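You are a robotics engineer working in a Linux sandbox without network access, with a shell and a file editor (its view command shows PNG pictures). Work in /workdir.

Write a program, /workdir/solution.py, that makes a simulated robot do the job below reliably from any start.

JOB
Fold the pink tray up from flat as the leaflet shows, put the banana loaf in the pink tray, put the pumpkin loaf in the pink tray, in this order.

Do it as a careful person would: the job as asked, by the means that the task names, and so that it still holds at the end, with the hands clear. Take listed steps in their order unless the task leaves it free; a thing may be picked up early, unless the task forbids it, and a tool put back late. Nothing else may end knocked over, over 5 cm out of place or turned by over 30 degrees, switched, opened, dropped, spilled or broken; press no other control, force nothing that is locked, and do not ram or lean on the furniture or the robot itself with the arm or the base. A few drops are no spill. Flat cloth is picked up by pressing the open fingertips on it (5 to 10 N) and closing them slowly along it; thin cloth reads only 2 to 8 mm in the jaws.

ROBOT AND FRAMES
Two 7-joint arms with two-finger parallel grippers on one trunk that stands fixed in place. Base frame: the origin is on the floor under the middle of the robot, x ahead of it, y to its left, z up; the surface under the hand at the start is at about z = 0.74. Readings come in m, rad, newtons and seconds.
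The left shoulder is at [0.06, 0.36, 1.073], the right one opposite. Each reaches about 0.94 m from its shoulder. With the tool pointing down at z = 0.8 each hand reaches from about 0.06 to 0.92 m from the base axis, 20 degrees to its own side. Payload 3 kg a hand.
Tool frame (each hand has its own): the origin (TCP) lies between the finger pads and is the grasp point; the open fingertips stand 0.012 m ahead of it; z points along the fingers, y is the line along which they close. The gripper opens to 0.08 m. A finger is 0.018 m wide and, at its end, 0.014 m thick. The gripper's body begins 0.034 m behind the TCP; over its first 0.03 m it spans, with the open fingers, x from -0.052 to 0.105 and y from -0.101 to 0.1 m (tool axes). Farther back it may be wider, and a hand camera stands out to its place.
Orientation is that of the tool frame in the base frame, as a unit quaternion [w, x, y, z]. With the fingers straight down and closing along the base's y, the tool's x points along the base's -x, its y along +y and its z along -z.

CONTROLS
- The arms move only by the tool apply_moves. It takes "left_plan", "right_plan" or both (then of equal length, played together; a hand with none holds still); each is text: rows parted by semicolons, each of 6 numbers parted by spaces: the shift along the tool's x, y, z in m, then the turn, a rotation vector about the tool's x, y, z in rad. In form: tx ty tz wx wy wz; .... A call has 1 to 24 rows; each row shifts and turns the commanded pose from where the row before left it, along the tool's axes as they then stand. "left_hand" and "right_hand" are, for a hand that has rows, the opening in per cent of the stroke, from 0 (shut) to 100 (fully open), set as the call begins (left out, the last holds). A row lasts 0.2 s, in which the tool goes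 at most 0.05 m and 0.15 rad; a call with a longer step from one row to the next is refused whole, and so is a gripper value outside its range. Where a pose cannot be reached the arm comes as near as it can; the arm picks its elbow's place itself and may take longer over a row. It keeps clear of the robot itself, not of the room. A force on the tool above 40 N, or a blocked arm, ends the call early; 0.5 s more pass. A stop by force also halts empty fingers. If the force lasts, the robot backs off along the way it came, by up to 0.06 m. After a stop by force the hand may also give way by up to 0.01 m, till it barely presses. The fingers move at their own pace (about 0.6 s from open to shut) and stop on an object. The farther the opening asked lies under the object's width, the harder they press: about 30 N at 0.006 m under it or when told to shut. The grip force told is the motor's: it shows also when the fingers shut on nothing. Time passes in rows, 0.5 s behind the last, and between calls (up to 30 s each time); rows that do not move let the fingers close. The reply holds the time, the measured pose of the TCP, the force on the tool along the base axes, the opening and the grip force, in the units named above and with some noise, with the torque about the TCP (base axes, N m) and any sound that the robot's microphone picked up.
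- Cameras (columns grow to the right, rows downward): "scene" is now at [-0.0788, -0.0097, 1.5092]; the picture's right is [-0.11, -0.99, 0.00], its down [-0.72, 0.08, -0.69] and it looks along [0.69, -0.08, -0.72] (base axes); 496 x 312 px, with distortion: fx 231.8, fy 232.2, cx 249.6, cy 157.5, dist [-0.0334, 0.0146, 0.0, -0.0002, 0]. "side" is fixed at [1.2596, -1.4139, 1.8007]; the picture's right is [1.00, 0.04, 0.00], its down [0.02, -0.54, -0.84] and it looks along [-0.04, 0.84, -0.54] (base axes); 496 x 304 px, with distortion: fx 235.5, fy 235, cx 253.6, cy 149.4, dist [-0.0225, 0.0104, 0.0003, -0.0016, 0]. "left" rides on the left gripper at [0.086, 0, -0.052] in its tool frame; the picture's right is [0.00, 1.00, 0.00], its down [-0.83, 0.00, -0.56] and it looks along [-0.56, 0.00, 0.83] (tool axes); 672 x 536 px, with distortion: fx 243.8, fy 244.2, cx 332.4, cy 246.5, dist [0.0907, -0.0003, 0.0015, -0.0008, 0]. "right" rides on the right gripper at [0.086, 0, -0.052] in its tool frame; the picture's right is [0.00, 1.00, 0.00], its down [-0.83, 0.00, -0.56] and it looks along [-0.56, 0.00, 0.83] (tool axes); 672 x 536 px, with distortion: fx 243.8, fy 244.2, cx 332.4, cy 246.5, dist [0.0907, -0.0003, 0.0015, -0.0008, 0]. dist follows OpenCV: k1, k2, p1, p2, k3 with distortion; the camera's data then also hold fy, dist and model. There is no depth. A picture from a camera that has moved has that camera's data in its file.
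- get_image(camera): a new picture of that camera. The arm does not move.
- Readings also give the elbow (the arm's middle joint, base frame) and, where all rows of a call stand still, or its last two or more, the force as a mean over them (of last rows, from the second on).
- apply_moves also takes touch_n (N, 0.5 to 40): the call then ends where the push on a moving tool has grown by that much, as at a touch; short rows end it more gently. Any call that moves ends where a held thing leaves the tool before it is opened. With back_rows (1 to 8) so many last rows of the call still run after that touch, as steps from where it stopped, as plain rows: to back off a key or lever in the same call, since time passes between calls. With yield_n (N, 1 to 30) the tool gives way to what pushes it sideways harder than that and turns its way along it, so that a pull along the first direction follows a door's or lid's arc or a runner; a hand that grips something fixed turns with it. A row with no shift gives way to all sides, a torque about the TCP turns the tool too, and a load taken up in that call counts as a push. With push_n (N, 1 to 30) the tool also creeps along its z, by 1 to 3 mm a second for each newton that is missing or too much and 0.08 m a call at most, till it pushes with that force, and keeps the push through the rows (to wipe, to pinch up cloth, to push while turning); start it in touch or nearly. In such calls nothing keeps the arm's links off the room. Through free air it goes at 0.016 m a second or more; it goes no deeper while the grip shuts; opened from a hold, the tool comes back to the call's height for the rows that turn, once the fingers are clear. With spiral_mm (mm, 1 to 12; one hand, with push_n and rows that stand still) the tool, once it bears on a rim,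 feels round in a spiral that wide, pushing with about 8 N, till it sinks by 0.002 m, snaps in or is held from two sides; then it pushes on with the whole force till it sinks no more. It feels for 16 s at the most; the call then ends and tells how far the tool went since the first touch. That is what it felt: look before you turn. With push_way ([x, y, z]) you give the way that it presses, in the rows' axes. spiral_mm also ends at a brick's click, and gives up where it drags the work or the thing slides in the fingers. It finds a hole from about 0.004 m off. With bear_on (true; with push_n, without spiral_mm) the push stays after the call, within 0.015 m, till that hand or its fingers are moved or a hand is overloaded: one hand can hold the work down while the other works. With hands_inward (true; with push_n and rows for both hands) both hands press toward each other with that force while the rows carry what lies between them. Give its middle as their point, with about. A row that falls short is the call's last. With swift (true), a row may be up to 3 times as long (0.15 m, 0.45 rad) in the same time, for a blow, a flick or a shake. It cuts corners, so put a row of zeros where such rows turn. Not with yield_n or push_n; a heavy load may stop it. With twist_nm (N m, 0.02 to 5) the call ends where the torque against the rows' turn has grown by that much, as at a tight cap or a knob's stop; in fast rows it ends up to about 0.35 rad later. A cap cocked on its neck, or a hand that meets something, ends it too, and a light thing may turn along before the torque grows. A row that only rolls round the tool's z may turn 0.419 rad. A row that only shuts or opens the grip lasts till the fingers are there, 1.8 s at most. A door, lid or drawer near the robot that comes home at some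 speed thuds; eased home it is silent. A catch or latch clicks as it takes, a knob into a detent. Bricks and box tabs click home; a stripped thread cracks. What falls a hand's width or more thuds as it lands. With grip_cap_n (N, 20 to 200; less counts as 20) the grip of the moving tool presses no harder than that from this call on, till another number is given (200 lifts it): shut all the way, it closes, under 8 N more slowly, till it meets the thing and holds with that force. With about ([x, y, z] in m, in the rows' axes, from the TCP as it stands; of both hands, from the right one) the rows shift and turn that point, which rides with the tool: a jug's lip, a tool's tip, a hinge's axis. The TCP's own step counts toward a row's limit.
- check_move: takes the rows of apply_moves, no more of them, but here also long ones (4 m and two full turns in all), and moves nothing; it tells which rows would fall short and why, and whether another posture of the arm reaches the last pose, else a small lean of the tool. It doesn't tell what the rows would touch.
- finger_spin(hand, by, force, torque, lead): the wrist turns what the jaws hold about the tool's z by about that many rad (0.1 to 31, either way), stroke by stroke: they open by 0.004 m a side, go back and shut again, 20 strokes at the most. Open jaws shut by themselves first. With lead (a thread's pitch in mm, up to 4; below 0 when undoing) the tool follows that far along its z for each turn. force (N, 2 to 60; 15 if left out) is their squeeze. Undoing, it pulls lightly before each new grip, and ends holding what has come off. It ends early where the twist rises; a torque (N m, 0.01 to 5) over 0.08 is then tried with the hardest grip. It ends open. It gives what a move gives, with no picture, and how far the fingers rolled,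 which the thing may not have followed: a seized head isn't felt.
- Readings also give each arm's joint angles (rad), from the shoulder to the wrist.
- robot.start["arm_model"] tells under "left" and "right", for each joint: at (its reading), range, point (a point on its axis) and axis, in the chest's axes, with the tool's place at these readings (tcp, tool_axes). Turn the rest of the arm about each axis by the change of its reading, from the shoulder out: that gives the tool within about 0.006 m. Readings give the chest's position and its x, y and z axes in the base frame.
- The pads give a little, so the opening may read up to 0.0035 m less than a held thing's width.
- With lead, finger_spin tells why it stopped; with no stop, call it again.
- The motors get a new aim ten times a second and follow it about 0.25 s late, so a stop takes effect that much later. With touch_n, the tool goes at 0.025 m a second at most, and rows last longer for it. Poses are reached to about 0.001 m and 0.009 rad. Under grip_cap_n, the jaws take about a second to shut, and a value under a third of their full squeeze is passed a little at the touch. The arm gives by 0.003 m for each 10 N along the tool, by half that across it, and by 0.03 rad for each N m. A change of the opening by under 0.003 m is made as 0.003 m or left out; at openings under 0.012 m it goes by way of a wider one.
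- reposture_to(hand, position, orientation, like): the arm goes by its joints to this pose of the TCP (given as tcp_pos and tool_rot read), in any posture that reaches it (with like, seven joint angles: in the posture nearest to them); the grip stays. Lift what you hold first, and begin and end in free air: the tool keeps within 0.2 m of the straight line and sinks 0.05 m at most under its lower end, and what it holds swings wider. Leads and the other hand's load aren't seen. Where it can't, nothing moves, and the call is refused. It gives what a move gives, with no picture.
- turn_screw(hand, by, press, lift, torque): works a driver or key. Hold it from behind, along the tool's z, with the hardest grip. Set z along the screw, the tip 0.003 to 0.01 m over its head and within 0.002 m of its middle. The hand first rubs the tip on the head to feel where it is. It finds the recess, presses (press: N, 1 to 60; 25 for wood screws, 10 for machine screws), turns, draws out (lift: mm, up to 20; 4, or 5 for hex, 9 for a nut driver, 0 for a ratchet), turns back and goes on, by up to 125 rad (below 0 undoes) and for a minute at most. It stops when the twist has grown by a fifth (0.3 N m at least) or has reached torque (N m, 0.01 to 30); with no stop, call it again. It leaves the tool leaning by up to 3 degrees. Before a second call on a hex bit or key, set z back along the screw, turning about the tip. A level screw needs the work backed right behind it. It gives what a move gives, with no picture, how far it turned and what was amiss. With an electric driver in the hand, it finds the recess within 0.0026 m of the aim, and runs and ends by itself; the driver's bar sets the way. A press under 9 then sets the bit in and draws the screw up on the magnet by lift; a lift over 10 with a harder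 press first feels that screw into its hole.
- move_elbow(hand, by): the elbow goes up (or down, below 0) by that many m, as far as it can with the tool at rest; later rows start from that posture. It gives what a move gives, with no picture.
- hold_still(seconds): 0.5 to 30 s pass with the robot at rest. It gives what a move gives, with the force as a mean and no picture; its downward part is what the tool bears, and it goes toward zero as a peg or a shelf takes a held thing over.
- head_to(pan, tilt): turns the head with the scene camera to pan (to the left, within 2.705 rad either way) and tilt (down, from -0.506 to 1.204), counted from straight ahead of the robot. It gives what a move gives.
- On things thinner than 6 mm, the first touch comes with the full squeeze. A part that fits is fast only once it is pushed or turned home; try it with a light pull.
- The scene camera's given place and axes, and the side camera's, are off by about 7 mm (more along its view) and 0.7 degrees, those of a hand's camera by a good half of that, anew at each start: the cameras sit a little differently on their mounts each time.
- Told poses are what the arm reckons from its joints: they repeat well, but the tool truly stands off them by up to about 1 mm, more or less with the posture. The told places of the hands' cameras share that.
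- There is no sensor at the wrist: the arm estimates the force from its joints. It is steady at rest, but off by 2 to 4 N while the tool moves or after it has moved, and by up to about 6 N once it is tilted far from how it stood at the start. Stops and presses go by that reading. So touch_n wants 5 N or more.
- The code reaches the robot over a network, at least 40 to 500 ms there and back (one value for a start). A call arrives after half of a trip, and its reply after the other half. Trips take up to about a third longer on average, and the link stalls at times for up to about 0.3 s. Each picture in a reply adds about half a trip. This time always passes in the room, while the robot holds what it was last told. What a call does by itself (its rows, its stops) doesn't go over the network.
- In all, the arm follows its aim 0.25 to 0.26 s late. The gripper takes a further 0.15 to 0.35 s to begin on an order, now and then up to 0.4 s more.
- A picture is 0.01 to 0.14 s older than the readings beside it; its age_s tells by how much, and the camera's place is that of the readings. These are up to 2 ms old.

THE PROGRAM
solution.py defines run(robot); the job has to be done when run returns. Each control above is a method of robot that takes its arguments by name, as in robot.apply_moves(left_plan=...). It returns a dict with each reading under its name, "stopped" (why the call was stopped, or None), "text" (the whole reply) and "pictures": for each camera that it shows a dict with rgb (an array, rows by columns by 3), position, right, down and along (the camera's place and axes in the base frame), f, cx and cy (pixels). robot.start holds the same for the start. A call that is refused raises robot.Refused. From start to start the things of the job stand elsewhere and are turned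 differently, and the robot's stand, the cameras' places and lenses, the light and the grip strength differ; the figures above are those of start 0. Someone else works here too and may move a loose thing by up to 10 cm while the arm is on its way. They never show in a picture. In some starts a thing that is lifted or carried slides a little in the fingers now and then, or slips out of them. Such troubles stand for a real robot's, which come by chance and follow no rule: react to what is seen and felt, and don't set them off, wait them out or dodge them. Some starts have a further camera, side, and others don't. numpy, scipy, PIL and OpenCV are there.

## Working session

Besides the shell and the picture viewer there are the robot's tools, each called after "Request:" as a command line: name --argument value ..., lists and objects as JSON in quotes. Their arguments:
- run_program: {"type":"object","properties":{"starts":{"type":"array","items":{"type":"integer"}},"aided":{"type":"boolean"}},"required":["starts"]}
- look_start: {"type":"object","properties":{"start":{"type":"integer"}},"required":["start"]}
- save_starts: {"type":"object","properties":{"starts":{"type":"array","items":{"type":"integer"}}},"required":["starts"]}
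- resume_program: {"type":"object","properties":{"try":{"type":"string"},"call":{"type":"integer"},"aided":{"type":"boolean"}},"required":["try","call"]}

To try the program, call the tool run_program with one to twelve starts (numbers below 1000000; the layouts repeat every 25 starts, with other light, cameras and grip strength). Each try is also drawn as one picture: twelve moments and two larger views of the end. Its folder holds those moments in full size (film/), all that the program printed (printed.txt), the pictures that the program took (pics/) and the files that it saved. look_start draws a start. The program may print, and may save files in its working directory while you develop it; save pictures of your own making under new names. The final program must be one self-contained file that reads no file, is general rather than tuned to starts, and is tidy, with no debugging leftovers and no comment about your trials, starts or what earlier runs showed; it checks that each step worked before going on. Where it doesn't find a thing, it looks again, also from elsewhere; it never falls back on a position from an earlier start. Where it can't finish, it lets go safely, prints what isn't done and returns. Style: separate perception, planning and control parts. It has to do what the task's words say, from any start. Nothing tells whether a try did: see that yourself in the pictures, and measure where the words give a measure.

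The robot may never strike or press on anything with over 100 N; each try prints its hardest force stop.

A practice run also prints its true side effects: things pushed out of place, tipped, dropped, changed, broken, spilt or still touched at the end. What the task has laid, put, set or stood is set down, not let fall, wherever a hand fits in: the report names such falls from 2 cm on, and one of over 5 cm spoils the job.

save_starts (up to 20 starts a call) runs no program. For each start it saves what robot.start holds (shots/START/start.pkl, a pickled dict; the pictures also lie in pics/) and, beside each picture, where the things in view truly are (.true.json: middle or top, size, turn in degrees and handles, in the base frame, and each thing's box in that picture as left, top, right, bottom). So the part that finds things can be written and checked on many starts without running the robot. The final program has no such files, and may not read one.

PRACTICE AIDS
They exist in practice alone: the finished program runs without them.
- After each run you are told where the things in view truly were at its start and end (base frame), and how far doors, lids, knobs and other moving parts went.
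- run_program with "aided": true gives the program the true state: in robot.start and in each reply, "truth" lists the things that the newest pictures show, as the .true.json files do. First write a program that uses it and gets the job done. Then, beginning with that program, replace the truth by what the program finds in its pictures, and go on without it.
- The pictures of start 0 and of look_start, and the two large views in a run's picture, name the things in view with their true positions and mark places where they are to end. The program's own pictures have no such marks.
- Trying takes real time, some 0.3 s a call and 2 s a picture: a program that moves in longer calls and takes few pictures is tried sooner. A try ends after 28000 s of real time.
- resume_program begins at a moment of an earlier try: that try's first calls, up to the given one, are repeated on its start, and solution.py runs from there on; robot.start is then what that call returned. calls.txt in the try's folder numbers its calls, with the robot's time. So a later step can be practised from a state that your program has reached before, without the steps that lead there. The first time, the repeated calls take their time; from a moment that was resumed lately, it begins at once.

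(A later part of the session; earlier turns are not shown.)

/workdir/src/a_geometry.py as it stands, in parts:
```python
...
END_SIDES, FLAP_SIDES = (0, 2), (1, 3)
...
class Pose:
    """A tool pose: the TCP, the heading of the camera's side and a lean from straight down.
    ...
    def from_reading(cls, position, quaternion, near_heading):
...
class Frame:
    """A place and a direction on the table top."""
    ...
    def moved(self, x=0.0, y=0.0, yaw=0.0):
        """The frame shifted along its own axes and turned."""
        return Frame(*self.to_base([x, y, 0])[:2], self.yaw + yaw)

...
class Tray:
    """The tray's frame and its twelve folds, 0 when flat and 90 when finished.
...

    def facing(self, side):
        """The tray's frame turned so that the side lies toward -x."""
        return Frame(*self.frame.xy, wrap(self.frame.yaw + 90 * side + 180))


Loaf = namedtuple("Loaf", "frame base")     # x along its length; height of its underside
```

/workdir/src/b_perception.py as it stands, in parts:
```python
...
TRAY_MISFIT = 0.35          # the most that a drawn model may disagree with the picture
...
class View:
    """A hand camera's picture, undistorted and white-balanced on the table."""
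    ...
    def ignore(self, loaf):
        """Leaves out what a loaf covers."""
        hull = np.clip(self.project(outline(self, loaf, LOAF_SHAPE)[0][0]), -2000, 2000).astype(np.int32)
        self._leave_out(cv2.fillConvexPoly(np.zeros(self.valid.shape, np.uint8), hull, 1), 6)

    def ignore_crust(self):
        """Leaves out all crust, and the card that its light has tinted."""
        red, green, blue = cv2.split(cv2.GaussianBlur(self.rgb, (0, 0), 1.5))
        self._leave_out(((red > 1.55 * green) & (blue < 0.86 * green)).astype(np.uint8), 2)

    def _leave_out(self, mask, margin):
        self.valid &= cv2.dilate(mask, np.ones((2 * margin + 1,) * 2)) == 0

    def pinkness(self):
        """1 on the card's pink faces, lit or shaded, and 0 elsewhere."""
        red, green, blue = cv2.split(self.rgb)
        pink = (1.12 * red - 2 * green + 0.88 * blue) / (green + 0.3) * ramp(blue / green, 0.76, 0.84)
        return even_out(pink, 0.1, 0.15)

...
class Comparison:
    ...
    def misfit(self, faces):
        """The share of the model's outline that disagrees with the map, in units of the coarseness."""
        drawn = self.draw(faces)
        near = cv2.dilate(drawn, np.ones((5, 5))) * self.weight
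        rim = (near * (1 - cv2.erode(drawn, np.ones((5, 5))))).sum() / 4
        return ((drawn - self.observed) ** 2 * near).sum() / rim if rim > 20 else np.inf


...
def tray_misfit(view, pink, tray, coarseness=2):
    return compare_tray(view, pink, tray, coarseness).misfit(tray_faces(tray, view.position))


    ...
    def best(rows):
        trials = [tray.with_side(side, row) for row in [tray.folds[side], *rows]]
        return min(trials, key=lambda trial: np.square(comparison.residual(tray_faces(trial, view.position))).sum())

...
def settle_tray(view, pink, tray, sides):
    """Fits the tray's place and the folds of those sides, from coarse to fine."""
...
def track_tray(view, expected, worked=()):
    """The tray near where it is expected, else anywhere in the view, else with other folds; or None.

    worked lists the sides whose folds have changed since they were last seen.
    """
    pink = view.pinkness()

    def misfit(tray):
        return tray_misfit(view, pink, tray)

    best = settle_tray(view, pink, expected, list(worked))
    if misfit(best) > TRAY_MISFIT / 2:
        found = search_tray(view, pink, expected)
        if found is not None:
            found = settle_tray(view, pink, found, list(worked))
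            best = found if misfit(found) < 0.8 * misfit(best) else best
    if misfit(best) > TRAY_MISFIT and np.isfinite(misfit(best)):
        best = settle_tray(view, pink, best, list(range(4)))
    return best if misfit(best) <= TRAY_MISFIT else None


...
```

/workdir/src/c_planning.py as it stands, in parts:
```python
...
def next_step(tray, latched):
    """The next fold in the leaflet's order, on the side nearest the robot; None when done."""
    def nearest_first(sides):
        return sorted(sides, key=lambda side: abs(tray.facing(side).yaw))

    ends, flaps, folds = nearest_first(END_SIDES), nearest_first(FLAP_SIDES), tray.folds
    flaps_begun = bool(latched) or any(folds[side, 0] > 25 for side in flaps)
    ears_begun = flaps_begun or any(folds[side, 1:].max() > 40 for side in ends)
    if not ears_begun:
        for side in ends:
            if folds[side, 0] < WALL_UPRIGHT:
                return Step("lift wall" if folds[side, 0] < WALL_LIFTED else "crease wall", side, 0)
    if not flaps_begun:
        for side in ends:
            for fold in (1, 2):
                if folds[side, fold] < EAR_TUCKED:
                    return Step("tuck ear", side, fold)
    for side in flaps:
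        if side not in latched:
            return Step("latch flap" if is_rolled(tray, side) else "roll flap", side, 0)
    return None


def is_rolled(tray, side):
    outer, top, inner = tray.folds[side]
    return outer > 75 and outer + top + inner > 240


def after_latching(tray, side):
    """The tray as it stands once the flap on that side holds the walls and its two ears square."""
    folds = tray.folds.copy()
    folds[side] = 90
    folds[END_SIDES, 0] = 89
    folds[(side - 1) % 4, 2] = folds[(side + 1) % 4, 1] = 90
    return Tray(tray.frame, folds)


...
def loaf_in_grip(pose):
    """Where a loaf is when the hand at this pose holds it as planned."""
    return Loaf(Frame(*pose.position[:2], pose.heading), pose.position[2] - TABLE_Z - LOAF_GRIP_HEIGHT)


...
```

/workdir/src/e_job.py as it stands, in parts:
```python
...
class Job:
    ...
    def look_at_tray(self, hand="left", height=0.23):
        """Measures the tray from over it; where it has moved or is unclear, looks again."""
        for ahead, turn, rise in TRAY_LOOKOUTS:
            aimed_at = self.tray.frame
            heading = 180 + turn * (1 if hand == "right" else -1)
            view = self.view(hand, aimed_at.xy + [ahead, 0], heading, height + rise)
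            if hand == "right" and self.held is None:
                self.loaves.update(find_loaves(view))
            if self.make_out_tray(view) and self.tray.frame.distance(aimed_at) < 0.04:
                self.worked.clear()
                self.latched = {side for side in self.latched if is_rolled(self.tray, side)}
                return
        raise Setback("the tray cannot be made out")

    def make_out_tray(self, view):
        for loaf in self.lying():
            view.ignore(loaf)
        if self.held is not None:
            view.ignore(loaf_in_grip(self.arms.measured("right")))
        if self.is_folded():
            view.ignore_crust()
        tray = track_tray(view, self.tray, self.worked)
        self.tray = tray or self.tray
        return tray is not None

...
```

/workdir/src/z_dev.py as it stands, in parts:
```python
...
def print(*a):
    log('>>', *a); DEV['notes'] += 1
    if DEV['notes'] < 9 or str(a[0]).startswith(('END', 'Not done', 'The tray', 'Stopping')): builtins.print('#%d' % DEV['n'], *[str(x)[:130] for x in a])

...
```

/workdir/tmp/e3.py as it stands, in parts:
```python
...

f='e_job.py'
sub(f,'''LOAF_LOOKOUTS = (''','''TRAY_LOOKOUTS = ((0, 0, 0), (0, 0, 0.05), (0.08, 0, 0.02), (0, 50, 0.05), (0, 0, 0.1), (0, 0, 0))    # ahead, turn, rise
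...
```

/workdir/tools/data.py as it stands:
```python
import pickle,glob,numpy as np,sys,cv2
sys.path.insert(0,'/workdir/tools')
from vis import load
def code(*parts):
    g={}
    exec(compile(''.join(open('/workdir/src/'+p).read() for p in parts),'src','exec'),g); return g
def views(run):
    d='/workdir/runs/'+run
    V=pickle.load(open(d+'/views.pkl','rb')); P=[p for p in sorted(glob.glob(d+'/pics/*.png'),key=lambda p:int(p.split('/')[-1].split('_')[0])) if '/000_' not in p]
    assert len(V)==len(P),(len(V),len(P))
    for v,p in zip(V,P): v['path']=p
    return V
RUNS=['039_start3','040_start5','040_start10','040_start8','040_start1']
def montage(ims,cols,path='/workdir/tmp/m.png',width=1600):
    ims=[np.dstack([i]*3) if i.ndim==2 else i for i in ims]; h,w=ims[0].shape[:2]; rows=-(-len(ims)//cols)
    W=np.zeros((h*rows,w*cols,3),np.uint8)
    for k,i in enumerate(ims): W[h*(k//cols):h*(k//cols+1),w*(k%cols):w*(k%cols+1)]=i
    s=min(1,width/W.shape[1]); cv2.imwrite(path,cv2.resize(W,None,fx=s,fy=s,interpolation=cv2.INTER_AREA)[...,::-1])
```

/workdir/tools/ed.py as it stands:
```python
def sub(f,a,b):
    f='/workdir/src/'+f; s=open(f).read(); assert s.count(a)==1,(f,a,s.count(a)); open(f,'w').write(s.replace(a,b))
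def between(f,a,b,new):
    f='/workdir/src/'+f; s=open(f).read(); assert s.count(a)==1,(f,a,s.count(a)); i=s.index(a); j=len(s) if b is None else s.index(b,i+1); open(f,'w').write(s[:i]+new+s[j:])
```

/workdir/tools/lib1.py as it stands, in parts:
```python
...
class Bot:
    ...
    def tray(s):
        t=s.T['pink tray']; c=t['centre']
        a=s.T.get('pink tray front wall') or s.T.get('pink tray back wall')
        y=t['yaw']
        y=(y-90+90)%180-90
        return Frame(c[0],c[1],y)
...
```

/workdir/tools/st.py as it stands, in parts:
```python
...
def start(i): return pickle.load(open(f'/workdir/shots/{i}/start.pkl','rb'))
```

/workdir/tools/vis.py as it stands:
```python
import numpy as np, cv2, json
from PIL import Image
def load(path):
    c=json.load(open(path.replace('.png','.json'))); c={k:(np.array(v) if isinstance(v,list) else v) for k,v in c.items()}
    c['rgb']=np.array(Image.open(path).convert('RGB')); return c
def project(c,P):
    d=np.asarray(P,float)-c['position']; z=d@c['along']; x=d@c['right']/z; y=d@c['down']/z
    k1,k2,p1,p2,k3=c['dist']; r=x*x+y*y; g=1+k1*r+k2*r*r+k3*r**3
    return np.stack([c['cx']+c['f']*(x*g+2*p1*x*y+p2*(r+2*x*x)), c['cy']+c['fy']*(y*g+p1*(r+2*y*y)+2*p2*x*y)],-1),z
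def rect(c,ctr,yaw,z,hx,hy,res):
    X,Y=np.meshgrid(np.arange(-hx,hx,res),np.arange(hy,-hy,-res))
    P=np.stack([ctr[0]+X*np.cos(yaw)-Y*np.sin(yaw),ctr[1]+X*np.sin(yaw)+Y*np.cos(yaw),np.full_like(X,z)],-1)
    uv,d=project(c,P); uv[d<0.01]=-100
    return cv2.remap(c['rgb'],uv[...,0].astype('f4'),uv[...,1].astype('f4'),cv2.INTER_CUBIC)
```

View /workdir/tmp/m.png

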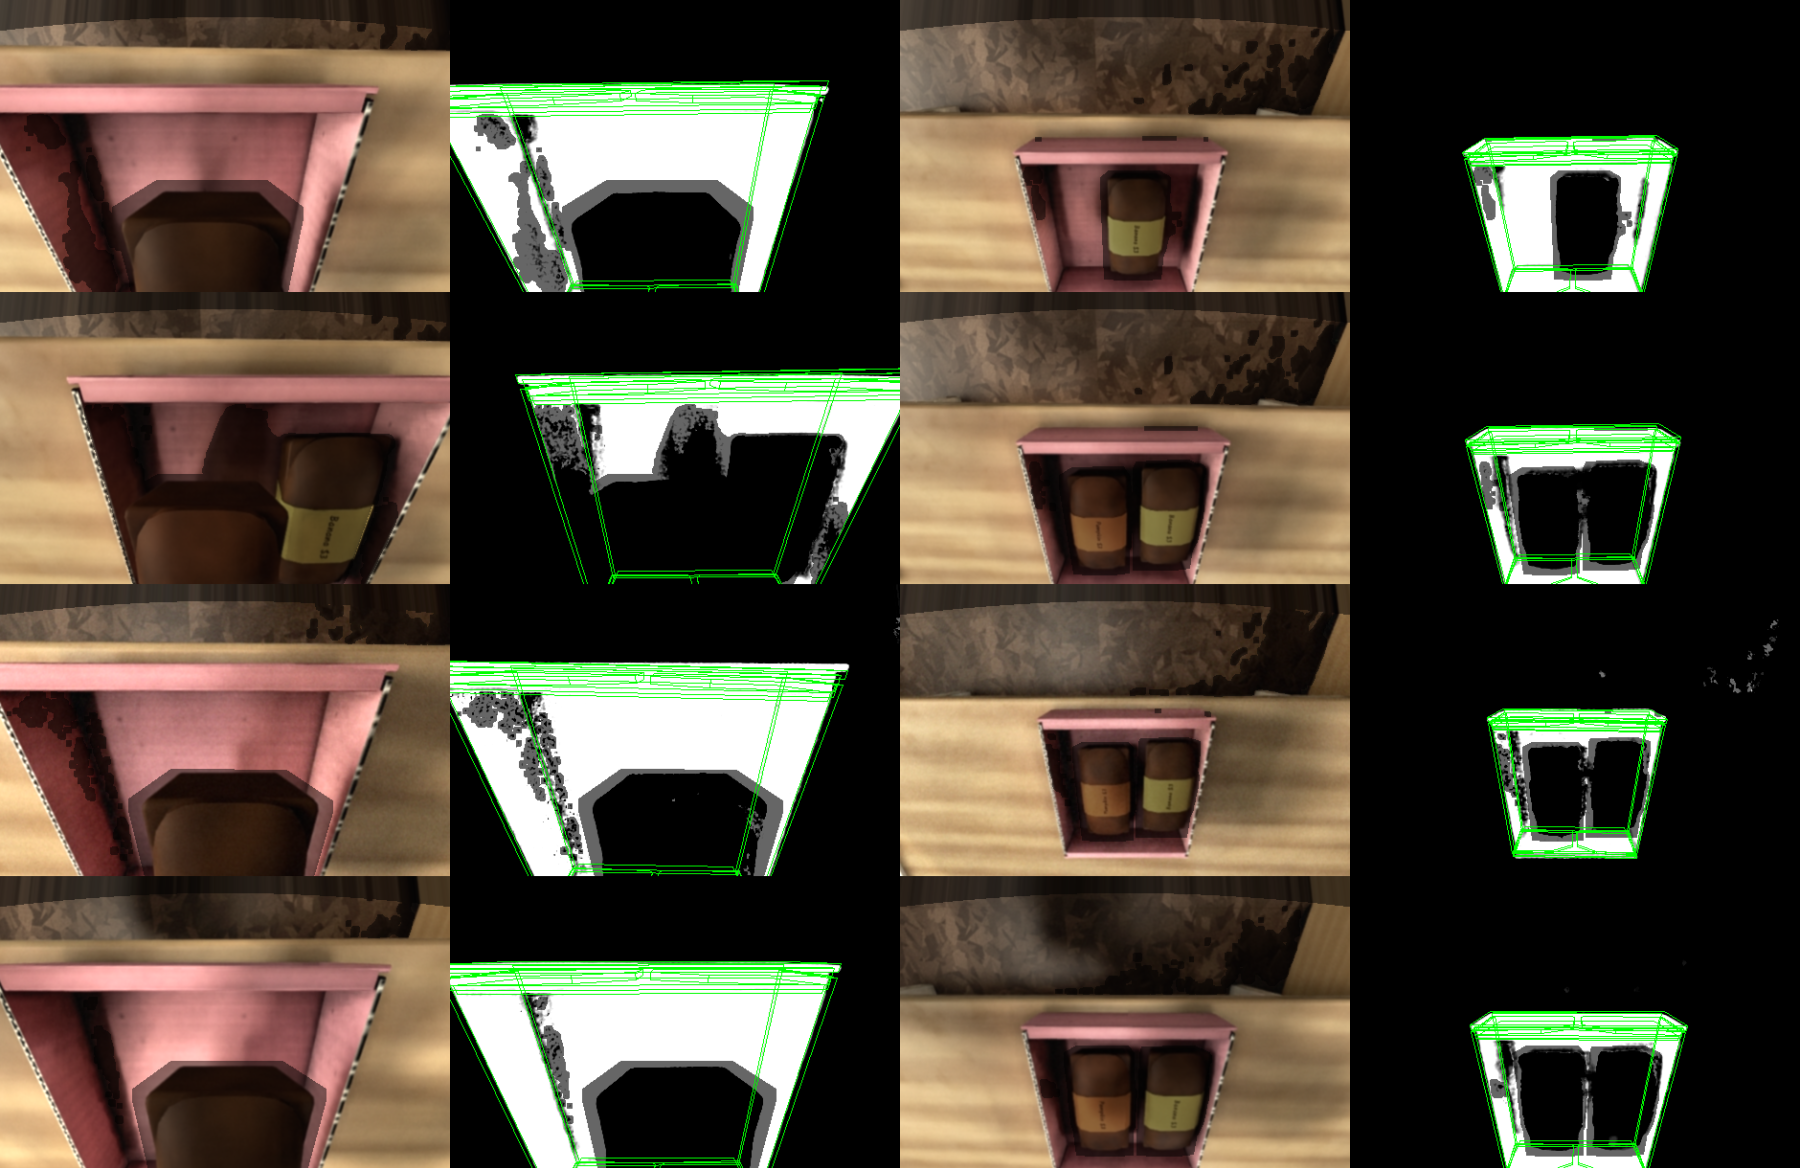

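```bash
cd /workdir; cat > tmp/h2.py <<'E'
import sys; sys.path.insert(0,'/workdir/tools')
from data import *
g=code('a_geometry.py','b_perception.py','c_planning.py'); globals().update(g)
np.set_printoptions(precision=2,suppress=True,linewidth=200)
for r in ['041_start%d'%k for k in (0,4,7,9,11,30)]:
    for v in views(r):
        tr=v['true']
        if v['hand']!='right' or tr is None or tr[3].min()<85: continue
        P=Pose.from_reading(v['tcp'],v['rot'],215)
        if np.linalg.norm(P.position[:2]-tr[:2])>0.12: continue
        out=[]
        for th in (0,0.12,0.16,0.2,0.25):
            w=View(load(v['path']),v['mount'])
            for k,l in v['loaves'].items():
                if k!=v['held']: w.ignore(Loaf(Frame(*l[:3]),l[3]))
            if v['held']: w.ignore(loaf_in_grip(P))
            w.ignore_crust()
            gr=cv2.GaussianBlur(w.rgb[...,1],(0,0),1.5)
            w._leave_out((gr<th).astype(np.uint8),2)
            X=Tray(Frame(*tr[:3]),tr[3]); pink=w.pinkness()
            Y=settle_tray(w,pink,Tray(X.frame.moved(0.003,-0.003,1),np.full((4,3),90.)),[])
            out.append('%.2f %-16s'%(tray_misfit(w,pink,Y),np.round(np.r_[(Y.frame.xy-X.frame.xy)*1e3,Y.frame.yaw-X.frame.yaw],1)))
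        print(r[4:],v['n'],(v['held'] or '---')[:3],' | '.join(out))
E
python3 tmp/h2.py
```

```text
start0 443 --- 0.12 [ 1.  -1.1 -0.8] | 0.06 [ 1.  -1.1 -0.8] | 0.06 [ 1.  -1.1 -0.8] | 0.06 [ 1.  -1.1 -0.8] | 0.06 [ 1.  -1.  -0.8]
start0 450 --- 0.12 [ 1.1 -1.1 -0.8] | 0.07 [ 1.1 -1.1 -0.8] | 0.07 [ 1.1 -1.1 -0.8] | 0.07 [ 1.1 -1.  -0.9] | 0.07 [ 1.1 -1.1 -0.9]
start0 457 --- 0.12 [ 1.2 -1.  -0.8] | 0.06 [ 1.2 -1.  -0.8] | 0.06 [ 1.1 -1.  -0.8] | 0.06 [ 1.2 -0.9 -0.8] | 0.06 [ 1.2 -0.9 -0.8]
start0 464 --- 0.13 [ 0.6 -1.  -0.8] | 0.06 [ 0.6 -1.  -0.8] | 0.07 [ 0.6 -1.  -0.9] | 0.06 [ 0.7 -1.  -0.9] | 0.06 [ 0.6 -1.  -0.9]
start0 471 --- 0.11 [ 0.6 -0.7 -0.8] | 0.06 [ 0.6 -0.7 -0.8] | 0.06 [ 0.6 -0.6 -0.8] | 0.06 [ 0.6 -0.6 -0.8] | 0.06 [ 0.6 -0.6 -0.8]
start0 501 ban 0.40 [ 0.4 -0.8 -0.8] | 0.11 [ 0.4 -0.8 -0.8] | 0.10 [ 0.4 -0.8 -0.8] | 0.10 [ 0.4 -0.7 -0.8] | 0.09 [ 0.4 -0.7 -0.8]
start0 512 --- 0.13 [ 0.8 -1.1 -0.8] | 0.05 [ 0.8 -1.1 -0.9] | 0.05 [ 0.8 -1.1 -0.9] | 0.05 [ 0.8 -1.1 -0.9] | 0.05 [ 0.8 -1.1 -0.8]
start0 518 --- 0.32 [ 0.7 -1.1 -0.9] | 0.05 [ 0.8 -1.1 -0.8] | 0.05 [ 0.8 -1.1 -0.8] | 0.05 [ 0.8 -1.1 -0.8] | 0.05 [ 0.8 -1.1 -0.8]
start0 529 --- 0.54 [ 2.1 -0.9 -0.9] | 0.47 [ 2.1 -0.9 -0.9] | 0.48 [ 2.1 -0.9 -0.9] | 0.49 [ 2.1 -0.9 -0.9] | 0.50 [ 2.1 -0.9 -1. ]
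start0 535 --- 0.14 [ 2.  -0.8 -0.8] | 0.05 [ 2.  -0.8 -0.8] | 0.05 [ 2.  -0.8 -0.8] | 0.05 [ 2.  -0.8 -0.9] | 0.05 [ 2.  -0.8 -0.9]
start0 565 pum 0.57 [ 1.2 -0.3 -0.8] | 0.07 [ 1.2 -0.3 -0.8] | 0.07 [ 1.2 -0.3 -0.8] | 0.07 [ 1.2 -0.3 -0.8] | 0.07 [ 1.2 -0.3 -0.8]
start0 578 --- 0.41 [ 2.  -1.1 -1. ] | 0.05 [ 2. -1. -1.]    | 0.05 [ 2. -1. -1.]    | 0.05 [ 2.  -1.1 -1. ] | 0.05 [ 2.  -1.1 -1. ]
start0 581 --- 0.52 [ 2.  -0.8 -0.8] | 0.05 [ 2.  -0.8 -0.8] | 0.05 [ 2.  -0.8 -0.8] | 0.05 [ 2.  -0.8 -0.9] | 0.05 [ 2.  -0.8 -0.9]
start4 469 --- 0.07 [ 0.6 -0.9 -0.6] | 0.07 [ 0.6 -0.9 -0.7] | 0.07 [ 0.6 -0.9 -0.6] | 0.07 [ 0.6 -0.9 -0.6] | 0.07 [ 0.6 -0.9 -0.7]
start4 476 --- 0.08 [ 0.5 -1.1 -0.8] | 0.08 [ 0.4 -1.1 -0.7] | 0.08 [ 0.3 -1.1 -0.7] | 0.08 [ 0.4 -1.1 -0.7] | 0.08 [ 0.5 -1.1 -0.8]
start4 483 --- 0.08 [ 0.9 -0.9 -0.7] | 0.08 [ 0.9 -1.  -0.7] | 0.08 [ 1.  -1.  -0.7] | 0.08 [ 1.  -1.  -0.7] | 0.08 [ 0.9 -1.  -0.7]
start4 490 --- 0.07 [ 0.6 -1.  -0.7] | 0.08 [ 0.4 -1.  -0.6] | 0.07 [ 0.6 -1.  -0.6] | 0.07 [ 0.6 -1.1 -0.7] | 0.07 [ 0.4 -1.  -0.6]
start4 497 --- 0.07 [ 0.6 -1.  -0.7] | 0.07 [ 0.5 -1.  -0.7] | 0.07 [ 0.6 -1.  -0.7] | 0.07 [ 0.5 -1.  -0.7] | 0.07 [ 0.5 -1.  -0.7]
start4 527 ban 0.27 [-0.3 -1.4 -0.8] | 0.15 [-0.3 -1.4 -0.8] | 0.14 [-0.3 -1.4 -0.8] | 0.14 [-0.3 -1.3 -0.8] | 0.13 [-0.3 -1.4 -0.8]
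start4 538 --- 0.13 [-0.1 -1.2 -0.7] | 0.11 [-0.1 -1.2 -0.7] | 0.11 [-0.1 -1.2 -0.8] | 0.11 [-0.1 -1.2 -0.7] | 0.11 [-0.2 -1.2 -0.7]
start4 544 --- 0.18 [ 0.3 -1.3 -0.7] | 0.07 [ 0.3 -1.3 -0.7] | 0.07 [ 0.3 -1.3 -0.7] | 0.07 [-0.1 -1.3 -0.7] | 0.07 [ 0.2 -1.3 -0.7]
start4 555 --- 0.70 [ 0.3 -1.1 -0.7] | 0.62 [ 0.3 -1.1 -0.7] | 0.62 [ 0.3 -1.1 -0.7] | 0.62 [ 0.3 -1.2 -0.7] | 0.63 [ 0.2 -1.2 -0.7]
start4 561 --- 0.11 [ 0.5 -1.4 -0.8] | 0.07 [ 0.7 -1.4 -0.8] | 0.07 [ 0.4 -1.3 -0.8] | 0.07 [ 0.4 -1.3 -0.8] | 0.07 [ 0.4 -1.4 -0.7]
start4 591 pum 0.28 [-0.4 -0.5 -0.7] | 0.15 [-0.4 -0.5 -0.7] | 0.14 [-0.4 -0.5 -0.7] | 0.13 [-0.4 -0.4 -0.7] | 0.11 [-0.4 -0.2 -0.7]
start4 604 --- 0.15 [ 2.4 -1.3 -1. ] | 0.14 [ 2.1 -1.3 -1.1] | 0.14 [ 2.2 -1.3 -1. ] | 0.14 [ 2.1 -1.2 -1. ] | 0.14 [ 2.  -1.3 -1. ]
start4 607 --- 0.23 [ 0.7 -1.  -0.7] | 0.05 [ 0.7 -1.  -0.6] | 0.05 [ 0.7 -1.  -0.6] | 0.05 [ 0.7 -1.  -0.6] | 0.05 [ 0.7 -1.  -0.6]
start7 468 --- 0.11 [-0.5  1.2  0.9] | 0.05 [-0.5  1.2  0.9] | 0.05 [-0.5  1.2  0.9] | 0.05 [-0.5  1.2  0.9] | 0.05 [-0.5  1.3  0.9]
start7 475 --- 0.11 [-0.4  1.1  0.8] | 0.04 [-0.4  1.1  0.8] | 0.04 [-0.4  1.1  0.8] | 0.04 [-0.5  1.1  0.8] | 0.04 [-0.4  1.1  0.8]
start7 482 --- 0.11 [-0.3  1.1  0.9] | 0.06 [-0.3  1.1  1. ] | 0.06 [-0.3  1.1  0.9] | 0.06 [-0.3  1.1  0.9] | 0.05 [-0.3  1.2  0.9]
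start7 489 --- 0.10 [-0.4  1.   1. ] | 0.05 [-0.4  1.   1. ] | 0.05 [-0.4  1.   1. ] | 0.05 [-0.4  1.1  1. ] | 0.05 [-0.4  1.1  1. ]
start7 496 --- 0.09 [-0.4  1.   0.9] | 0.05 [-0.4  1.   0.9] | 0.05 [-0.3  1.   0.9] | 0.05 [-0.4  1.1  0.9] | 0.05 [-0.3  1.1  0.9]
start7 526 ban 0.33 [-1.5  0.6  0.9] | 0.10 [-1.5  0.6  0.9] | 0.10 [-1.5  0.6  0.9] | 0.09 [-1.5  0.6  0.9] | 0.08 [-1.5  0.6  0.8]
start7 539 --- 0.15 [-0.4  1.   0.7] | 0.05 [-0.4  1.   0.7] | 0.05 [-0.4  0.9  0.7] | 0.05 [-0.4  0.9  0.8] | 0.05 [-0.4  0.9  0.8]
start7 545 --- 0.33 [-0.4  1.1  0.8] | 0.06 [-0.4  1.1  0.8] | 0.05 [-0.4  1.1  0.8] | 0.05 [-0.4  1.1  0.8] | 0.05 [-0.4  1.1  0.8]
start7 556 --- 0.53 [-0.5  0.4  0.8] | 0.50 [-0.5  0.4  0.8] | 0.50 [-0.5  0.4  0.8] | 0.51 [-0.5  0.4  0.8] | 0.53 [-0.5  0.4  0.8]
start7 562 --- 0.16 [-0.3  0.4  0.9] | 0.06 [-0.3  0.3  0.9] | 0.06 [-0.3  0.4  0.9] | 0.06 [-0.3  0.3  0.9] | 0.06 [-0.3  0.4  0.9]
start7 592 pum 0.57 [-1.8  0.3  0.8] | 0.08 [-1.8  0.3  0.9] | 0.08 [-1.8  0.3  0.9] | 0.08 [-1.8  0.3  0.9] | 0.06 [-1.8  0.4  0.9]
start7 605 --- 0.24 [-0.1  0.6  0.7] | 0.07 [-0.1  0.6  0.7] | 0.08 [-0.2  0.6  0.8] | 0.08 [-0.2  0.6  0.8] | 0.08 [-0.1  0.6  0.8]
start7 608 --- 0.62 [-0.4  0.5  0.8] | 0.04 [-0.4  0.5  0.8] | 0.04 [-0.4  0.5  0.8] | 0.04 [-0.4  0.5  0.8] | 0.04 [-0.3  0.5  0.8]
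start7 611 --- 0.34 [-0.4  0.4  0.8] | 0.06 [-0.4  0.4  0.8] | 0.06 [-0.3  0.4  0.9] | 0.06 [-0.4  0.4  0.8] | 0.06 [-0.4  0.4  0.8]
start9 443 --- 0.06 [1.5 0.5 0.1]    | 0.06 [1.5 0.4 0.1]    | 0.06 [1.5 0.4 0.1]    | 0.06 [1.5 0.5 0.1]    | 0.06 [1.5 0.5 0.1]   
start9 450 --- 0.05 [1.4 0.3 0. ]    | 0.05 [1.4 0.3 0. ]    | 0.05 [1.4 0.3 0. ]    | 0.05 [ 1.4  0.3 -0. ] | 0.05 [ 1.4  0.3 -0. ]
start9 457 --- 0.05 [1.5 0.4 0.1]    | 0.05 [1.5 0.4 0.1]    | 0.05 [1.5 0.4 0.1]    | 0.05 [1.4 0.4 0. ]    | 0.05 [1.4 0.4 0. ]   
start9 464 --- 0.05 [1.4 0.4 0. ]    | 0.05 [1.4 0.4 0. ]    | 0.05 [1.4 0.4 0. ]    | 0.05 [1.4 0.4 0. ]    | 0.05 [1.4 0.4 0. ]   
start9 471 --- 0.05 [1.2 0.4 0. ]    | 0.05 [1.2 0.4 0. ]    | 0.05 [1.2 0.3 0. ]    | 0.05 [1.2 0.4 0. ]    | 0.05 [1.2 0.4 0. ]   
start9 501 ban 0.11 [ 0.5  0.7 -0.1] | 0.09 [ 0.5  0.7 -0.1] | 0.09 [ 0.5  0.7 -0.1] | 0.09 [ 0.5  0.7 -0.1] | 0.09 [ 0.5  0.7 -0.1]
start9 512 --- 0.06 [ 1.6  0.4 -0.1] | 0.07 [ 1.6  0.3 -0.1] | 0.06 [ 1.6  0.3 -0.1] | 0.06 [ 1.6  0.4 -0.1] | 0.06 [ 1.6  0.3 -0.1]
start9 518 --- 0.11 [1.4 0.4 0.1]    | 0.05 [1.4 0.4 0.1]    | 0.05 [1.4 0.4 0.1]    | 0.05 [1.4 0.4 0.1]    | 0.05 [1.4 0.4 0.1]   
start9 529 --- 0.51 [ 1.4  0.2 -0.1] | 0.49 [ 1.4  0.2 -0.1] | 0.49 [ 1.4  0.2 -0.1] | 0.50 [ 1.4  0.2 -0.1] | 0.50 [ 1.4  0.2 -0.1]
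start9 535 --- 0.06 [ 1.2  0.5 -0.1] | 0.05 [ 1.2  0.5 -0.1] | 0.05 [ 1.2  0.5 -0.1] | 0.05 [ 1.2  0.5 -0.1] | 0.05 [ 1.2  0.5 -0.1]
start9 565 pum 0.16 [ 0.6  0.8 -0.1] | 0.10 [ 0.6  0.8 -0.1] | 0.10 [ 0.6  0.8 -0.1] | 0.10 [ 0.6  0.8 -0.1] | 0.09 [ 0.6  0.9 -0.1]
start9 578 --- 0.06 [ 1.5  0.2 -0.1] | 0.03 [ 1.4  0.3 -0.1] | 0.03 [ 1.4  0.2 -0.1] | 0.03 [ 1.4  0.3 -0.1] | 0.03 [ 1.5  0.2 -0.1]
start9 581 --- 0.14 [ 1.3  0.4 -0. ] | 0.04 [ 1.3  0.4 -0. ] | 0.04 [1.3 0.4 0. ]    | 0.04 [ 1.3  0.4 -0. ] | 0.04 [ 1.3  0.4 -0. ]
start11 464 --- 0.12 [ 0.8 -0.3 -0.2] | 0.06 [ 0.8 -0.3 -0.2] | 0.06 [ 0.9 -0.3 -0.2] | 0.06 [ 0.9 -0.3 -0.3] | 0.06 [ 0.9 -0.3 -0.3]
start11 471 --- 0.13 [ 0.7  0.  -0.2] | 0.06 [ 0.7  0.  -0.2] | 0.06 [ 0.7  0.  -0.2] | 0.06 [ 0.7  0.1 -0.2] | 0.06 [ 0.7  0.1 -0.2]
start11 478 --- 0.13 [ 0.9 -0.1 -0.2] | 0.06 [ 0.9 -0.1 -0.2] | 0.06 [ 0.9 -0.1 -0.2] | 0.06 [ 0.9 -0.1 -0.2] | 0.06 [ 0.9 -0.1 -0.2]
start11 485 --- 0.13 [ 1.  -0.1 -0.3] | 0.05 [ 1.  -0.1 -0.2] | 0.05 [ 0.9 -0.1 -0.2] | 0.05 [ 0.9 -0.1 -0.2] | 0.05 [ 0.9 -0.1 -0.2]
start11 492 --- 0.13 [ 0.6 -0.2 -0.3] | 0.06 [ 0.6 -0.2 -0.3] | 0.06 [ 0.6 -0.2 -0.3] | 0.06 [ 0.6 -0.1 -0.3] | 0.05 [ 0.7 -0.1 -0.3]
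start11 522 ban 0.28 [ 0.1 -0.3 -0.2] | 0.10 [ 0.1 -0.3 -0.2] | 0.10 [ 0.1 -0.2 -0.2] | 0.10 [ 0.1 -0.2 -0.2] | 0.09 [ 0.1 -0.2 -0.2]
start11 535 --- 0.11 [ 1.1 -0.2 -0.3] | 0.05 [ 1.1 -0.2 -0.3] | 0.05 [ 1.  -0.2 -0.3] | 0.05 [ 1.  -0.2 -0.3] | 0.05 [ 1.  -0.2 -0.3]
start11 541 --- 0.24 [ 0.8 -0.1 -0.2] | 0.05 [ 0.8 -0.1 -0.2] | 0.05 [ 0.8 -0.1 -0.2] | 0.05 [ 0.8 -0.1 -0.2] | 0.05 [ 0.8 -0.1 -0.2]
start11 552 --- 0.63 [ 0.7 -0.  -0.3] | 0.58 [ 0.7 -0.  -0.3] | 0.59 [ 0.8 -0.1 -0.3] | 0.60 [ 0.8 -0.  -0.3] | 0.61 [ 0.8 -0.  -0.3]
start11 558 --- 0.13 [ 0.9  0.  -0.2] | 0.05 [ 0.9  0.  -0.2] | 0.05 [ 0.9  0.  -0.2] | 0.05 [ 0.9  0.  -0.2] | 0.05 [ 0.9  0.  -0.2]
start11 588 pum 0.29 [-0.1  0.  -0.1] | 0.11 [-0.1  0.  -0.1] | 0.10 [-0.1  0.1 -0.1] | 0.10 [-0.1  0.1 -0.1] | 0.10 [-0.1  0.2 -0.1]
start11 599 --- 0.22 [ 1.1 -0.1 -0.3] | 0.06 [ 1.1 -0.1 -0.3] | 0.06 [ 1.1 -0.1 -0.3] | 0.06 [ 1.1 -0.1 -0.3] | 0.06 [ 1.1 -0.1 -0.3]
start11 602 --- 0.43 [ 1.  -0.1 -0.2] | 0.04 [ 1.  -0.1 -0.2] | 0.04 [ 1.  -0.1 -0.2] | 0.04 [ 1.  -0.1 -0.2] | 0.04 [ 1.1 -0.1 -0.2]
start30 466 --- 0.08 [0.2 1.2 0.2]    | 0.08 [0.2 1.2 0.1]    | 0.08 [0.2 1.3 0.2]    | 0.08 [0.2 1.2 0.1]    | 0.08 [0.2 1.2 0.2]   
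start30 473 --- 0.08 [0.1 1.4 0.1]    | 0.08 [0.2 1.4 0.2]    | 0.08 [0.1 1.4 0.1]    | 0.08 [0.2 1.4 0.2]    | 0.08 [0.3 1.5 0.3]   
start30 480 --- 0.07 [0.  1.3 0.3]    | 0.07 [0.  1.3 0.3]    | 0.07 [0.  1.3 0.3]    | 0.07 [0.1 1.3 0.2]    | 0.07 [0.  1.3 0.3]   
start30 487 --- 0.08 [0.3 1.4 0.2]    | 0.08 [0.3 1.4 0.2]    | 0.08 [0.3 1.4 0.2]    | 0.08 [0.3 1.4 0.2]    | 0.08 [0.3 1.4 0.2]   
start30 494 --- 0.07 [-0.2  1.2 -0. ] | 0.08 [-0.   1.3  0.2] | 0.08 [-0.1  1.3  0.1] | 0.08 [-0.   1.3  0.1] | 0.08 [-0.1  1.3  0.1]
start30 524 ban 0.15 [0.5 0.7 0.3]    | 0.04 [0.5 0.7 0.3]    | 0.04 [0.5 0.7 0.3]    | 0.03 [0.5 0.7 0.3]    | 0.03 [0.5 0.7 0.3]   
start30 535 --- 0.17 [0.5 1.1 0.2]    | 0.04 [0.5 1.1 0.2]    | 0.04 [0.5 1.1 0.2]    | 0.04 [0.5 1.1 0.2]    | 0.04 [0.5 1.1 0.2]   
start30 541 --- 0.26 [0.4 0.9 0.1]    | 0.08 [0.5 1.  0.2]    | 0.07 [0.4 0.9 0.1]    | 0.07 [0.4 0.9 0.1]    | 0.07 [0.4 0.9 0.1]   
start30 551 --- 0.15 [0.3 1.3 0.2]    | 0.04 [0.3 1.3 0.2]    | 0.04 [0.3 1.3 0.2]    | 0.04 [0.3 1.3 0.2]    | 0.04 [0.3 1.2 0.2]   
start30 557 --- 0.30 [0.2 0.9 0.2]    | 0.07 [0.2 0.9 0.2]    | 0.08 [0.2 0.9 0.2]    | 0.07 [0.2 0.9 0.1]    | 0.08 [0.2 0.9 0.2]   
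start30 567 --- 0.21 [0.4 1.3 0.1]    | 0.05 [0.4 1.3 0.1]    | 0.04 [0.4 1.3 0.1]    | 0.05 [0.4 1.3 0.1]    | 0.04 [0.4 1.3 0.1]   
start30 573 --- 0.37 [-0.   1.2  0.1] | 0.08 [0.1 1.2 0.1]    | 0.08 [-0.1  1.2  0.1] | 0.08 [0.  1.2 0.1]    | 0.08 [-0.1  1.2  0.2]
start30 583 --- 0.14 [0.2 1.1 0.2]    | 0.04 [0.2 1.1 0.1]    | 0.04 [0.1 1.1 0.2]    | 0.04 [0.1 1.1 0.2]    | 0.04 [0.1 1.1 0.1]   
start30 589 --- 0.32 [0.1 1.5 0.2]    | 0.08 [0.1 1.5 0.2]    | 0.08 [-0.1  1.5  0.2] | 0.08 [-0.   1.5  0.2] | 0.08 [0.1 1.5 0.2]   
start30 599 --- 0.20 [0.4 1.3 0.2]    | 0.05 [0.4 1.3 0.3]    | 0.05 [0.4 1.3 0.2]    | 0.05 [0.4 1.3 0.2]    | 0.05 [0.4 1.3 0.2]   
start30 605 --- 0.27 [0.1 1.  0.2]    | 0.08 [0.1 1.  0.2]    | 0.07 [0.3 1.1 0.3]    | 0.08 [0.1 1.  0.2]    | 0.08 [0.2 1.  0.2]   
```

```bash
cd /workdir; python3 - <<'E'
import sys; sys.path.insert(0,'tools')
from ed import *
sub('b_perception.py','''    def ignore_crust(self):
        """Leaves out all crust, and the card that its light has tinted."""
        red, green, blue = cv2.split(cv2.GaussianBlur(self.rgb, (0, 0), 1.5))
        self._leave_out(((red > 1.55 * green) & (blue < 0.86 * green)).astype(np.uint8), 2)
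''','''    def ignore_murk(self):
        """Leaves out what hides the card's colour inside the tray: crust, its tinted light and deep shade."""
        red, green, blue = cv2.split(cv2.GaussianBlur(self.rgb, (0, 0), 1.5))
        murk = (red > 1.55 * green) & (blue < 0.86 * green) | (green < 0.16)
        self._leave_out(murk.astype(np.uint8), 2)
''')
sub('b_perception.py','''    if misfit(best) > TRAY_MISFIT and np.isfinite(misfit(best)):
''','''    if TRAY_MISFIT < misfit(best) < np.inf and not all(best.is_rolled(side) for side in FLAP_SIDES):
''')
sub('a_geometry.py','''    def facing(self, side):''','''    def is_rolled(self, side):
        outer, top, inner = self.folds[side]
        return outer > 75 and outer + top + inner > 240

    def facing(self, side):''')
between('c_planning.py','def is_rolled(tray, side):','def after_latching','')
sub('c_planning.py','is_rolled(tray, side)','tray.is_rolled(side)')
sub('e_job.py','is_rolled(self.tray, side)','self.tray.is_rolled(side)')
sub('e_job.py','view.ignore_crust()','view.ignore_murk()')
E
for s in 2 6 12; do grep -n -A3 -m2 CHECK runs/041_start$s/log.txt | cut -c1-520; done; grep -h "see #" runs/041_start{0,4,7,9,11,30}/log.txt | awk '{for(i=1;i<=NF;i++) if($i ~ /^m[0-9]/) print substr($i,2), $2}' | sort -rn | awk '{gsub("#","",$2); if($2<440) print}' | head -8
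```

```text
29:   CHECK #300 right hand would fall short: row 12, 15, 16, 17, 18, 19, 20 (row 12: the arm would meet the other arm; short by 0.008 m and 0.0 rad; another posture of the arm reaches the last pose)
30->> tuck ear 2.2: a pose is out of reach
31-#287-306 t=432 tuck ear 2.2 FAILED
32-    joints [-0.1  0.1  0.4  2.6  1.   0.3 -2.2] [-1.5 -0.5  2.3  2.2  1.2  0.6 -1.6]
--
34:   CHECK #324 right hand would fall short: row 12, 15, 16, 17, 18, 19, 20, 21 (row 12: the arm would meet the other arm; short by 0.008 m and 0.0 rad; another posture of the arm reaches the last pose)
35->> tuck ear 2.2: a pose is out of reach
36-#311-330 t=462 tuck ear 2.2 FAILED
37-    joints [-0.2  0.1  0.5  2.6  1.   0.3 -2.2] [-1.5 -0.5  2.3  2.2  1.2  0.6 -1.6]
29:   CHECK #300 right hand would fall short: row 13, 16, 17, 18, 19, 20 (row 13: the arm would meet the other arm; short by 0.006 m and 0.0 rad; another posture of the arm reaches the last pose)
30->> tuck ear 2.2: a pose is out of reach
31-#287-306 t=477 tuck ear 2.2 FAILED
32-    joints [-0.1  0.1  0.4  2.6  1.1  0.3 -2.3] [-1.5 -0.5  2.4  2.2  1.2  0.6 -1.6]
--
34:   CHECK #324 right hand would fall short: row 14, 17, 18, 19, 20, 21 (row 14: the arm would meet the other arm; short by 0.007 m and 0.0 rad; another posture of the arm reaches the last pose)
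35->> tuck ear 2.2: a pose is out of reach
36-#311-330 t=512 tuck ear 2.2 FAILED
37-    joints [-0.2  0.1  0.5  2.6  1.1  0.3 -2.3] [-1.5 -0.5  2.3  2.2  1.2  0.6 -1.6]
29:   CHECK #300 right hand would fall short: row 14, 15, 16, 17, 18, 19, 20 (row 14: the arm would meet the other arm; short by 0.008 m and 0.0 rad; another posture of the arm reaches the last pose)
30->> tuck ear 2.2: a pose is out of reach
31-#287-306 t=488 tuck ear 2.2 FAILED
32-    joints [-0.1  0.1  0.4  2.7  1.   0.3 -2.3] [-1.5 -0.5  2.3  2.2  1.2  0.6 -1.6]
--
34:   CHECK #324 right hand would fall short: row 13, 14, 15, 16, 17, 18, 19, 20, 21 (row 13: the arm would meet the other arm; short by 0.008 m and 0.0 rad; another posture of the arm reaches the last pose)
35->> tuck ear 2.2: a pose is out of reach
36-#311-330 t=523 tuck ear 2.2 FAILED
37-    joints [-0.2  0.1  0.5  2.7  1.   0.3 -2.3] [-1.5 -0.5  2.3  2.2  1.2  0.6 -1.6]
0.09 145
0.09 119
0.08 401
0.08 399
0.08 378
0.08 263
0.08 196
0.08 168
```

```bash
cd /workdir; cat runs/041_start2/log.txt | cut -c1-150 | head -60; python3 - <<'E'
import pickle,numpy as np
M=pickle.load(open('/workdir/shots/0/start.pkl','rb'))['arm_model']
print(np.round(M['left']['range'],2).tolist()); print(np.round(M['right']['range'],2).tolist())
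E
```

```text
   cal [ 0.0036  0.001   0.0024 -0.5783  0.031   0.1386] (0.7324 0.1588 -9.2) 0 0 m0.09 true (0.7340 0.1590 -9.0) 0 0
   cal [ 0.0041  0.0012 -0.0064 -0.0683  0.2215  0.0947] (0.7325 0.1596 -8.8) 0 0 m0.04 true (0.7340 0.1590 -9.0) 0 0
   edge (array([0.47, 0.  ]), 0.0)
   loaves #25 b(0.656 -0.283 0.771 y146) p(0.707 -0.206 0.771 y146)  true b(0.656 -0.284 0.771 y-34 t0) p(0.707 -0.208 0.771 y-34 t0)
#0-25 t=32 surveying
   see #30 (0.7324 0.1587 -9.2) 0 0 0|0 0 0|0 0 0|0 0 0 m0.04 err [-1.6 -0.3 -0.2] fold 0
#30-46 t=58 placing the tray to lift wall 2.0
   see #51 (0.5694 0.1866 -11.0) 0 0 0|0 0 0|0 0 0|0 0 0 m0.05 err [-2.6 -0.4 -0. ] fold 0
#51-71 t=87 placing the tray to lift wall 2.0
   see #76 (0.5664 0.1940 -1.1) 0 0 0|0 0 0|0 0 0|0 0 0 m0.06 err [-2.6 -0.  -0.1] fold 0
#76-96 t=124 lift wall 2.0
   see #101 (0.5676 0.1954 -0.3) 0 0 0|0 0 0|43 -0 -0|0 0 0 m0.05 err [-1.4  0.4 -0.3] fold 0
#101-122 t=164 crease wall 2.0
   see #127 (0.5714 0.1963 -1.0) 0 0 0|0 0 0|81 -1 -1|0 0 0 m0.07 err [-0.6  0.3  0. ] fold 0
#127-141 t=191 placing the tray to lift wall 0.0
   see #144 (0.5626 0.1902 -180.4) 0 0 0|0 0 0|81 -1 -1|0 0 0 m0.07 err [-2.4  0.2 -0.4] fold 0
#144-164 t=225 lift wall 0.0
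   see #169 (0.5641 0.1913 -179.3) 43 -0 -0|0 0 0|81 -1 -1|0 0 0 m0.05 err [-1.9  0.3 -0.3] fold 0
#169-190 t=266 crease wall 0.0
   see #195 (0.5692 0.1928 -180.1) 80 -0 -1|0 0 0|81 -1 -1|0 0 0 m0.07 err [-0.8 -0.2 -0.1] fold 1
#195-215 t=303 tuck ear 0.1
   see #220 (0.5690 0.1923 -180.4) 81 85 -1|0 0 0|81 -1 -1|0 0 0 m0.06 err [-1.   0.3 -0.4] fold 1
#220-240 t=338 tuck ear 0.2
   see #245 (0.5689 0.1918 -180.5) 81 84 82|0 0 0|81 -1 -1|0 0 0 m0.05 err [-1.1 -0.2 -0.5] fold 2
#245-259 t=367 placing the tray to tuck ear 2.1
   see #262 (0.5647 0.1902 0.0) 81 84 82|0 0 0|81 -1 -1|0 0 0 m0.06 err [-1.3  0.2  0. ] fold 1
#262-282 t=400 tuck ear 2.1
   see #287 (0.5647 0.1899 -0.4) 81 84 82|0 0 0|81 81 -0|0 0 0 m0.06 err [-1.3  0.9 -0.4] fold 1
   CHECK #300 right hand would fall short: row 12, 15, 16, 17, 18, 19, 20 (row 12: the arm would meet the other arm; short by 0.008 m and 0.0 rad; ano
>> tuck ear 2.2: a pose is out of reach
#287-306 t=432 tuck ear 2.2 FAILED
    joints [-0.1  0.1  0.4  2.6  1.   0.3 -2.2] [-1.5 -0.5  2.3  2.2  1.2  0.6 -1.6]
   see #311 (0.5657 0.1896 -0.4) 81 84 82|0 0 0|81 81 -0|0 0 0 m0.06 err [-1.3  0.6 -0.4] fold 1
   CHECK #324 right hand would fall short: row 12, 15, 16, 17, 18, 19, 20, 21 (row 12: the arm would meet the other arm; short by 0.008 m and 0.0 rad;
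>> tuck ear 2.2: a pose is out of reach
#311-330 t=462 tuck ear 2.2 FAILED
    joints [-0.2  0.1  0.5  2.6  1.   0.3 -2.2] [-1.5 -0.5  2.3  2.2  1.2  0.6 -1.6]
   see #335 (0.5670 0.1895 -0.5) 81 84 82|0 0 0|81 81 -0|0 0 0 m0.06 err [-1.   0.5 -0.5] fold 1
   CHECK #348 right hand would fall short: row 14, 15, 16, 17, 18, 19, 20, 21, 22 (row 14: the arm would meet the other arm; short by 0.007 m and 0.0 
>> tuck ear 2.2: a pose is out of reach
#335-354 t=492 tuck ear 2.2 FAILED
    joints [-0.3  0.1  0.6  2.6  1.   0.3 -2.2] [-1.5 -0.5  2.3  2.2  1.2  0.6 -1.6]
   see #359 (0.5683 0.1892 -0.7) 81 84 82|0 0 0|81 81 -0|0 0 0 m0.06 err [-1.7  0.2 -0.7] fold 1
   CHECK #372 right hand would fall short: row 14, 15, 16, 17, 18, 19, 20, 21, 22 (row 14: the arm would meet the other arm; short by 0.011 m and 0.0 
>> tuck ear 2.2: a pose is out of reach
#359-378 t=521 tuck ear 2.2 FAILED
    joints [-0.4  0.1  0.7  2.6  0.9  0.3 -2.2] [-1.5 -0.5  2.3  2.2  1.2  0.6 -1.6]
   see #383 (0.5697 0.1890 -0.6) 81 84 82|0 0 0|81 81 -0|0 0 0 m0.06 err [-1.3 -0.  -0.6] fold 1
>> Stopping: tuck ear 2.2 did not succeed in 4 tries.
>> Not done: folding the tray, putting the banana loaf in the tray, putting the pumpkin loaf in the tray.
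>> END real 562
[[-2.86, 2.86], [-1.73, 1.73], [-2.86, 2.86], [0.1, 3.04], [-2.86, 2.86], [-0.58, 3.12], [-3.65, 2.08]]
[[-2.86, 2.86], [-1.73, 1.73], [-2.86, 2.86], [0.1, 3.04], [-2.86, 2.86], [-0.58, 3.12], [-3.65, 2.08]]
```

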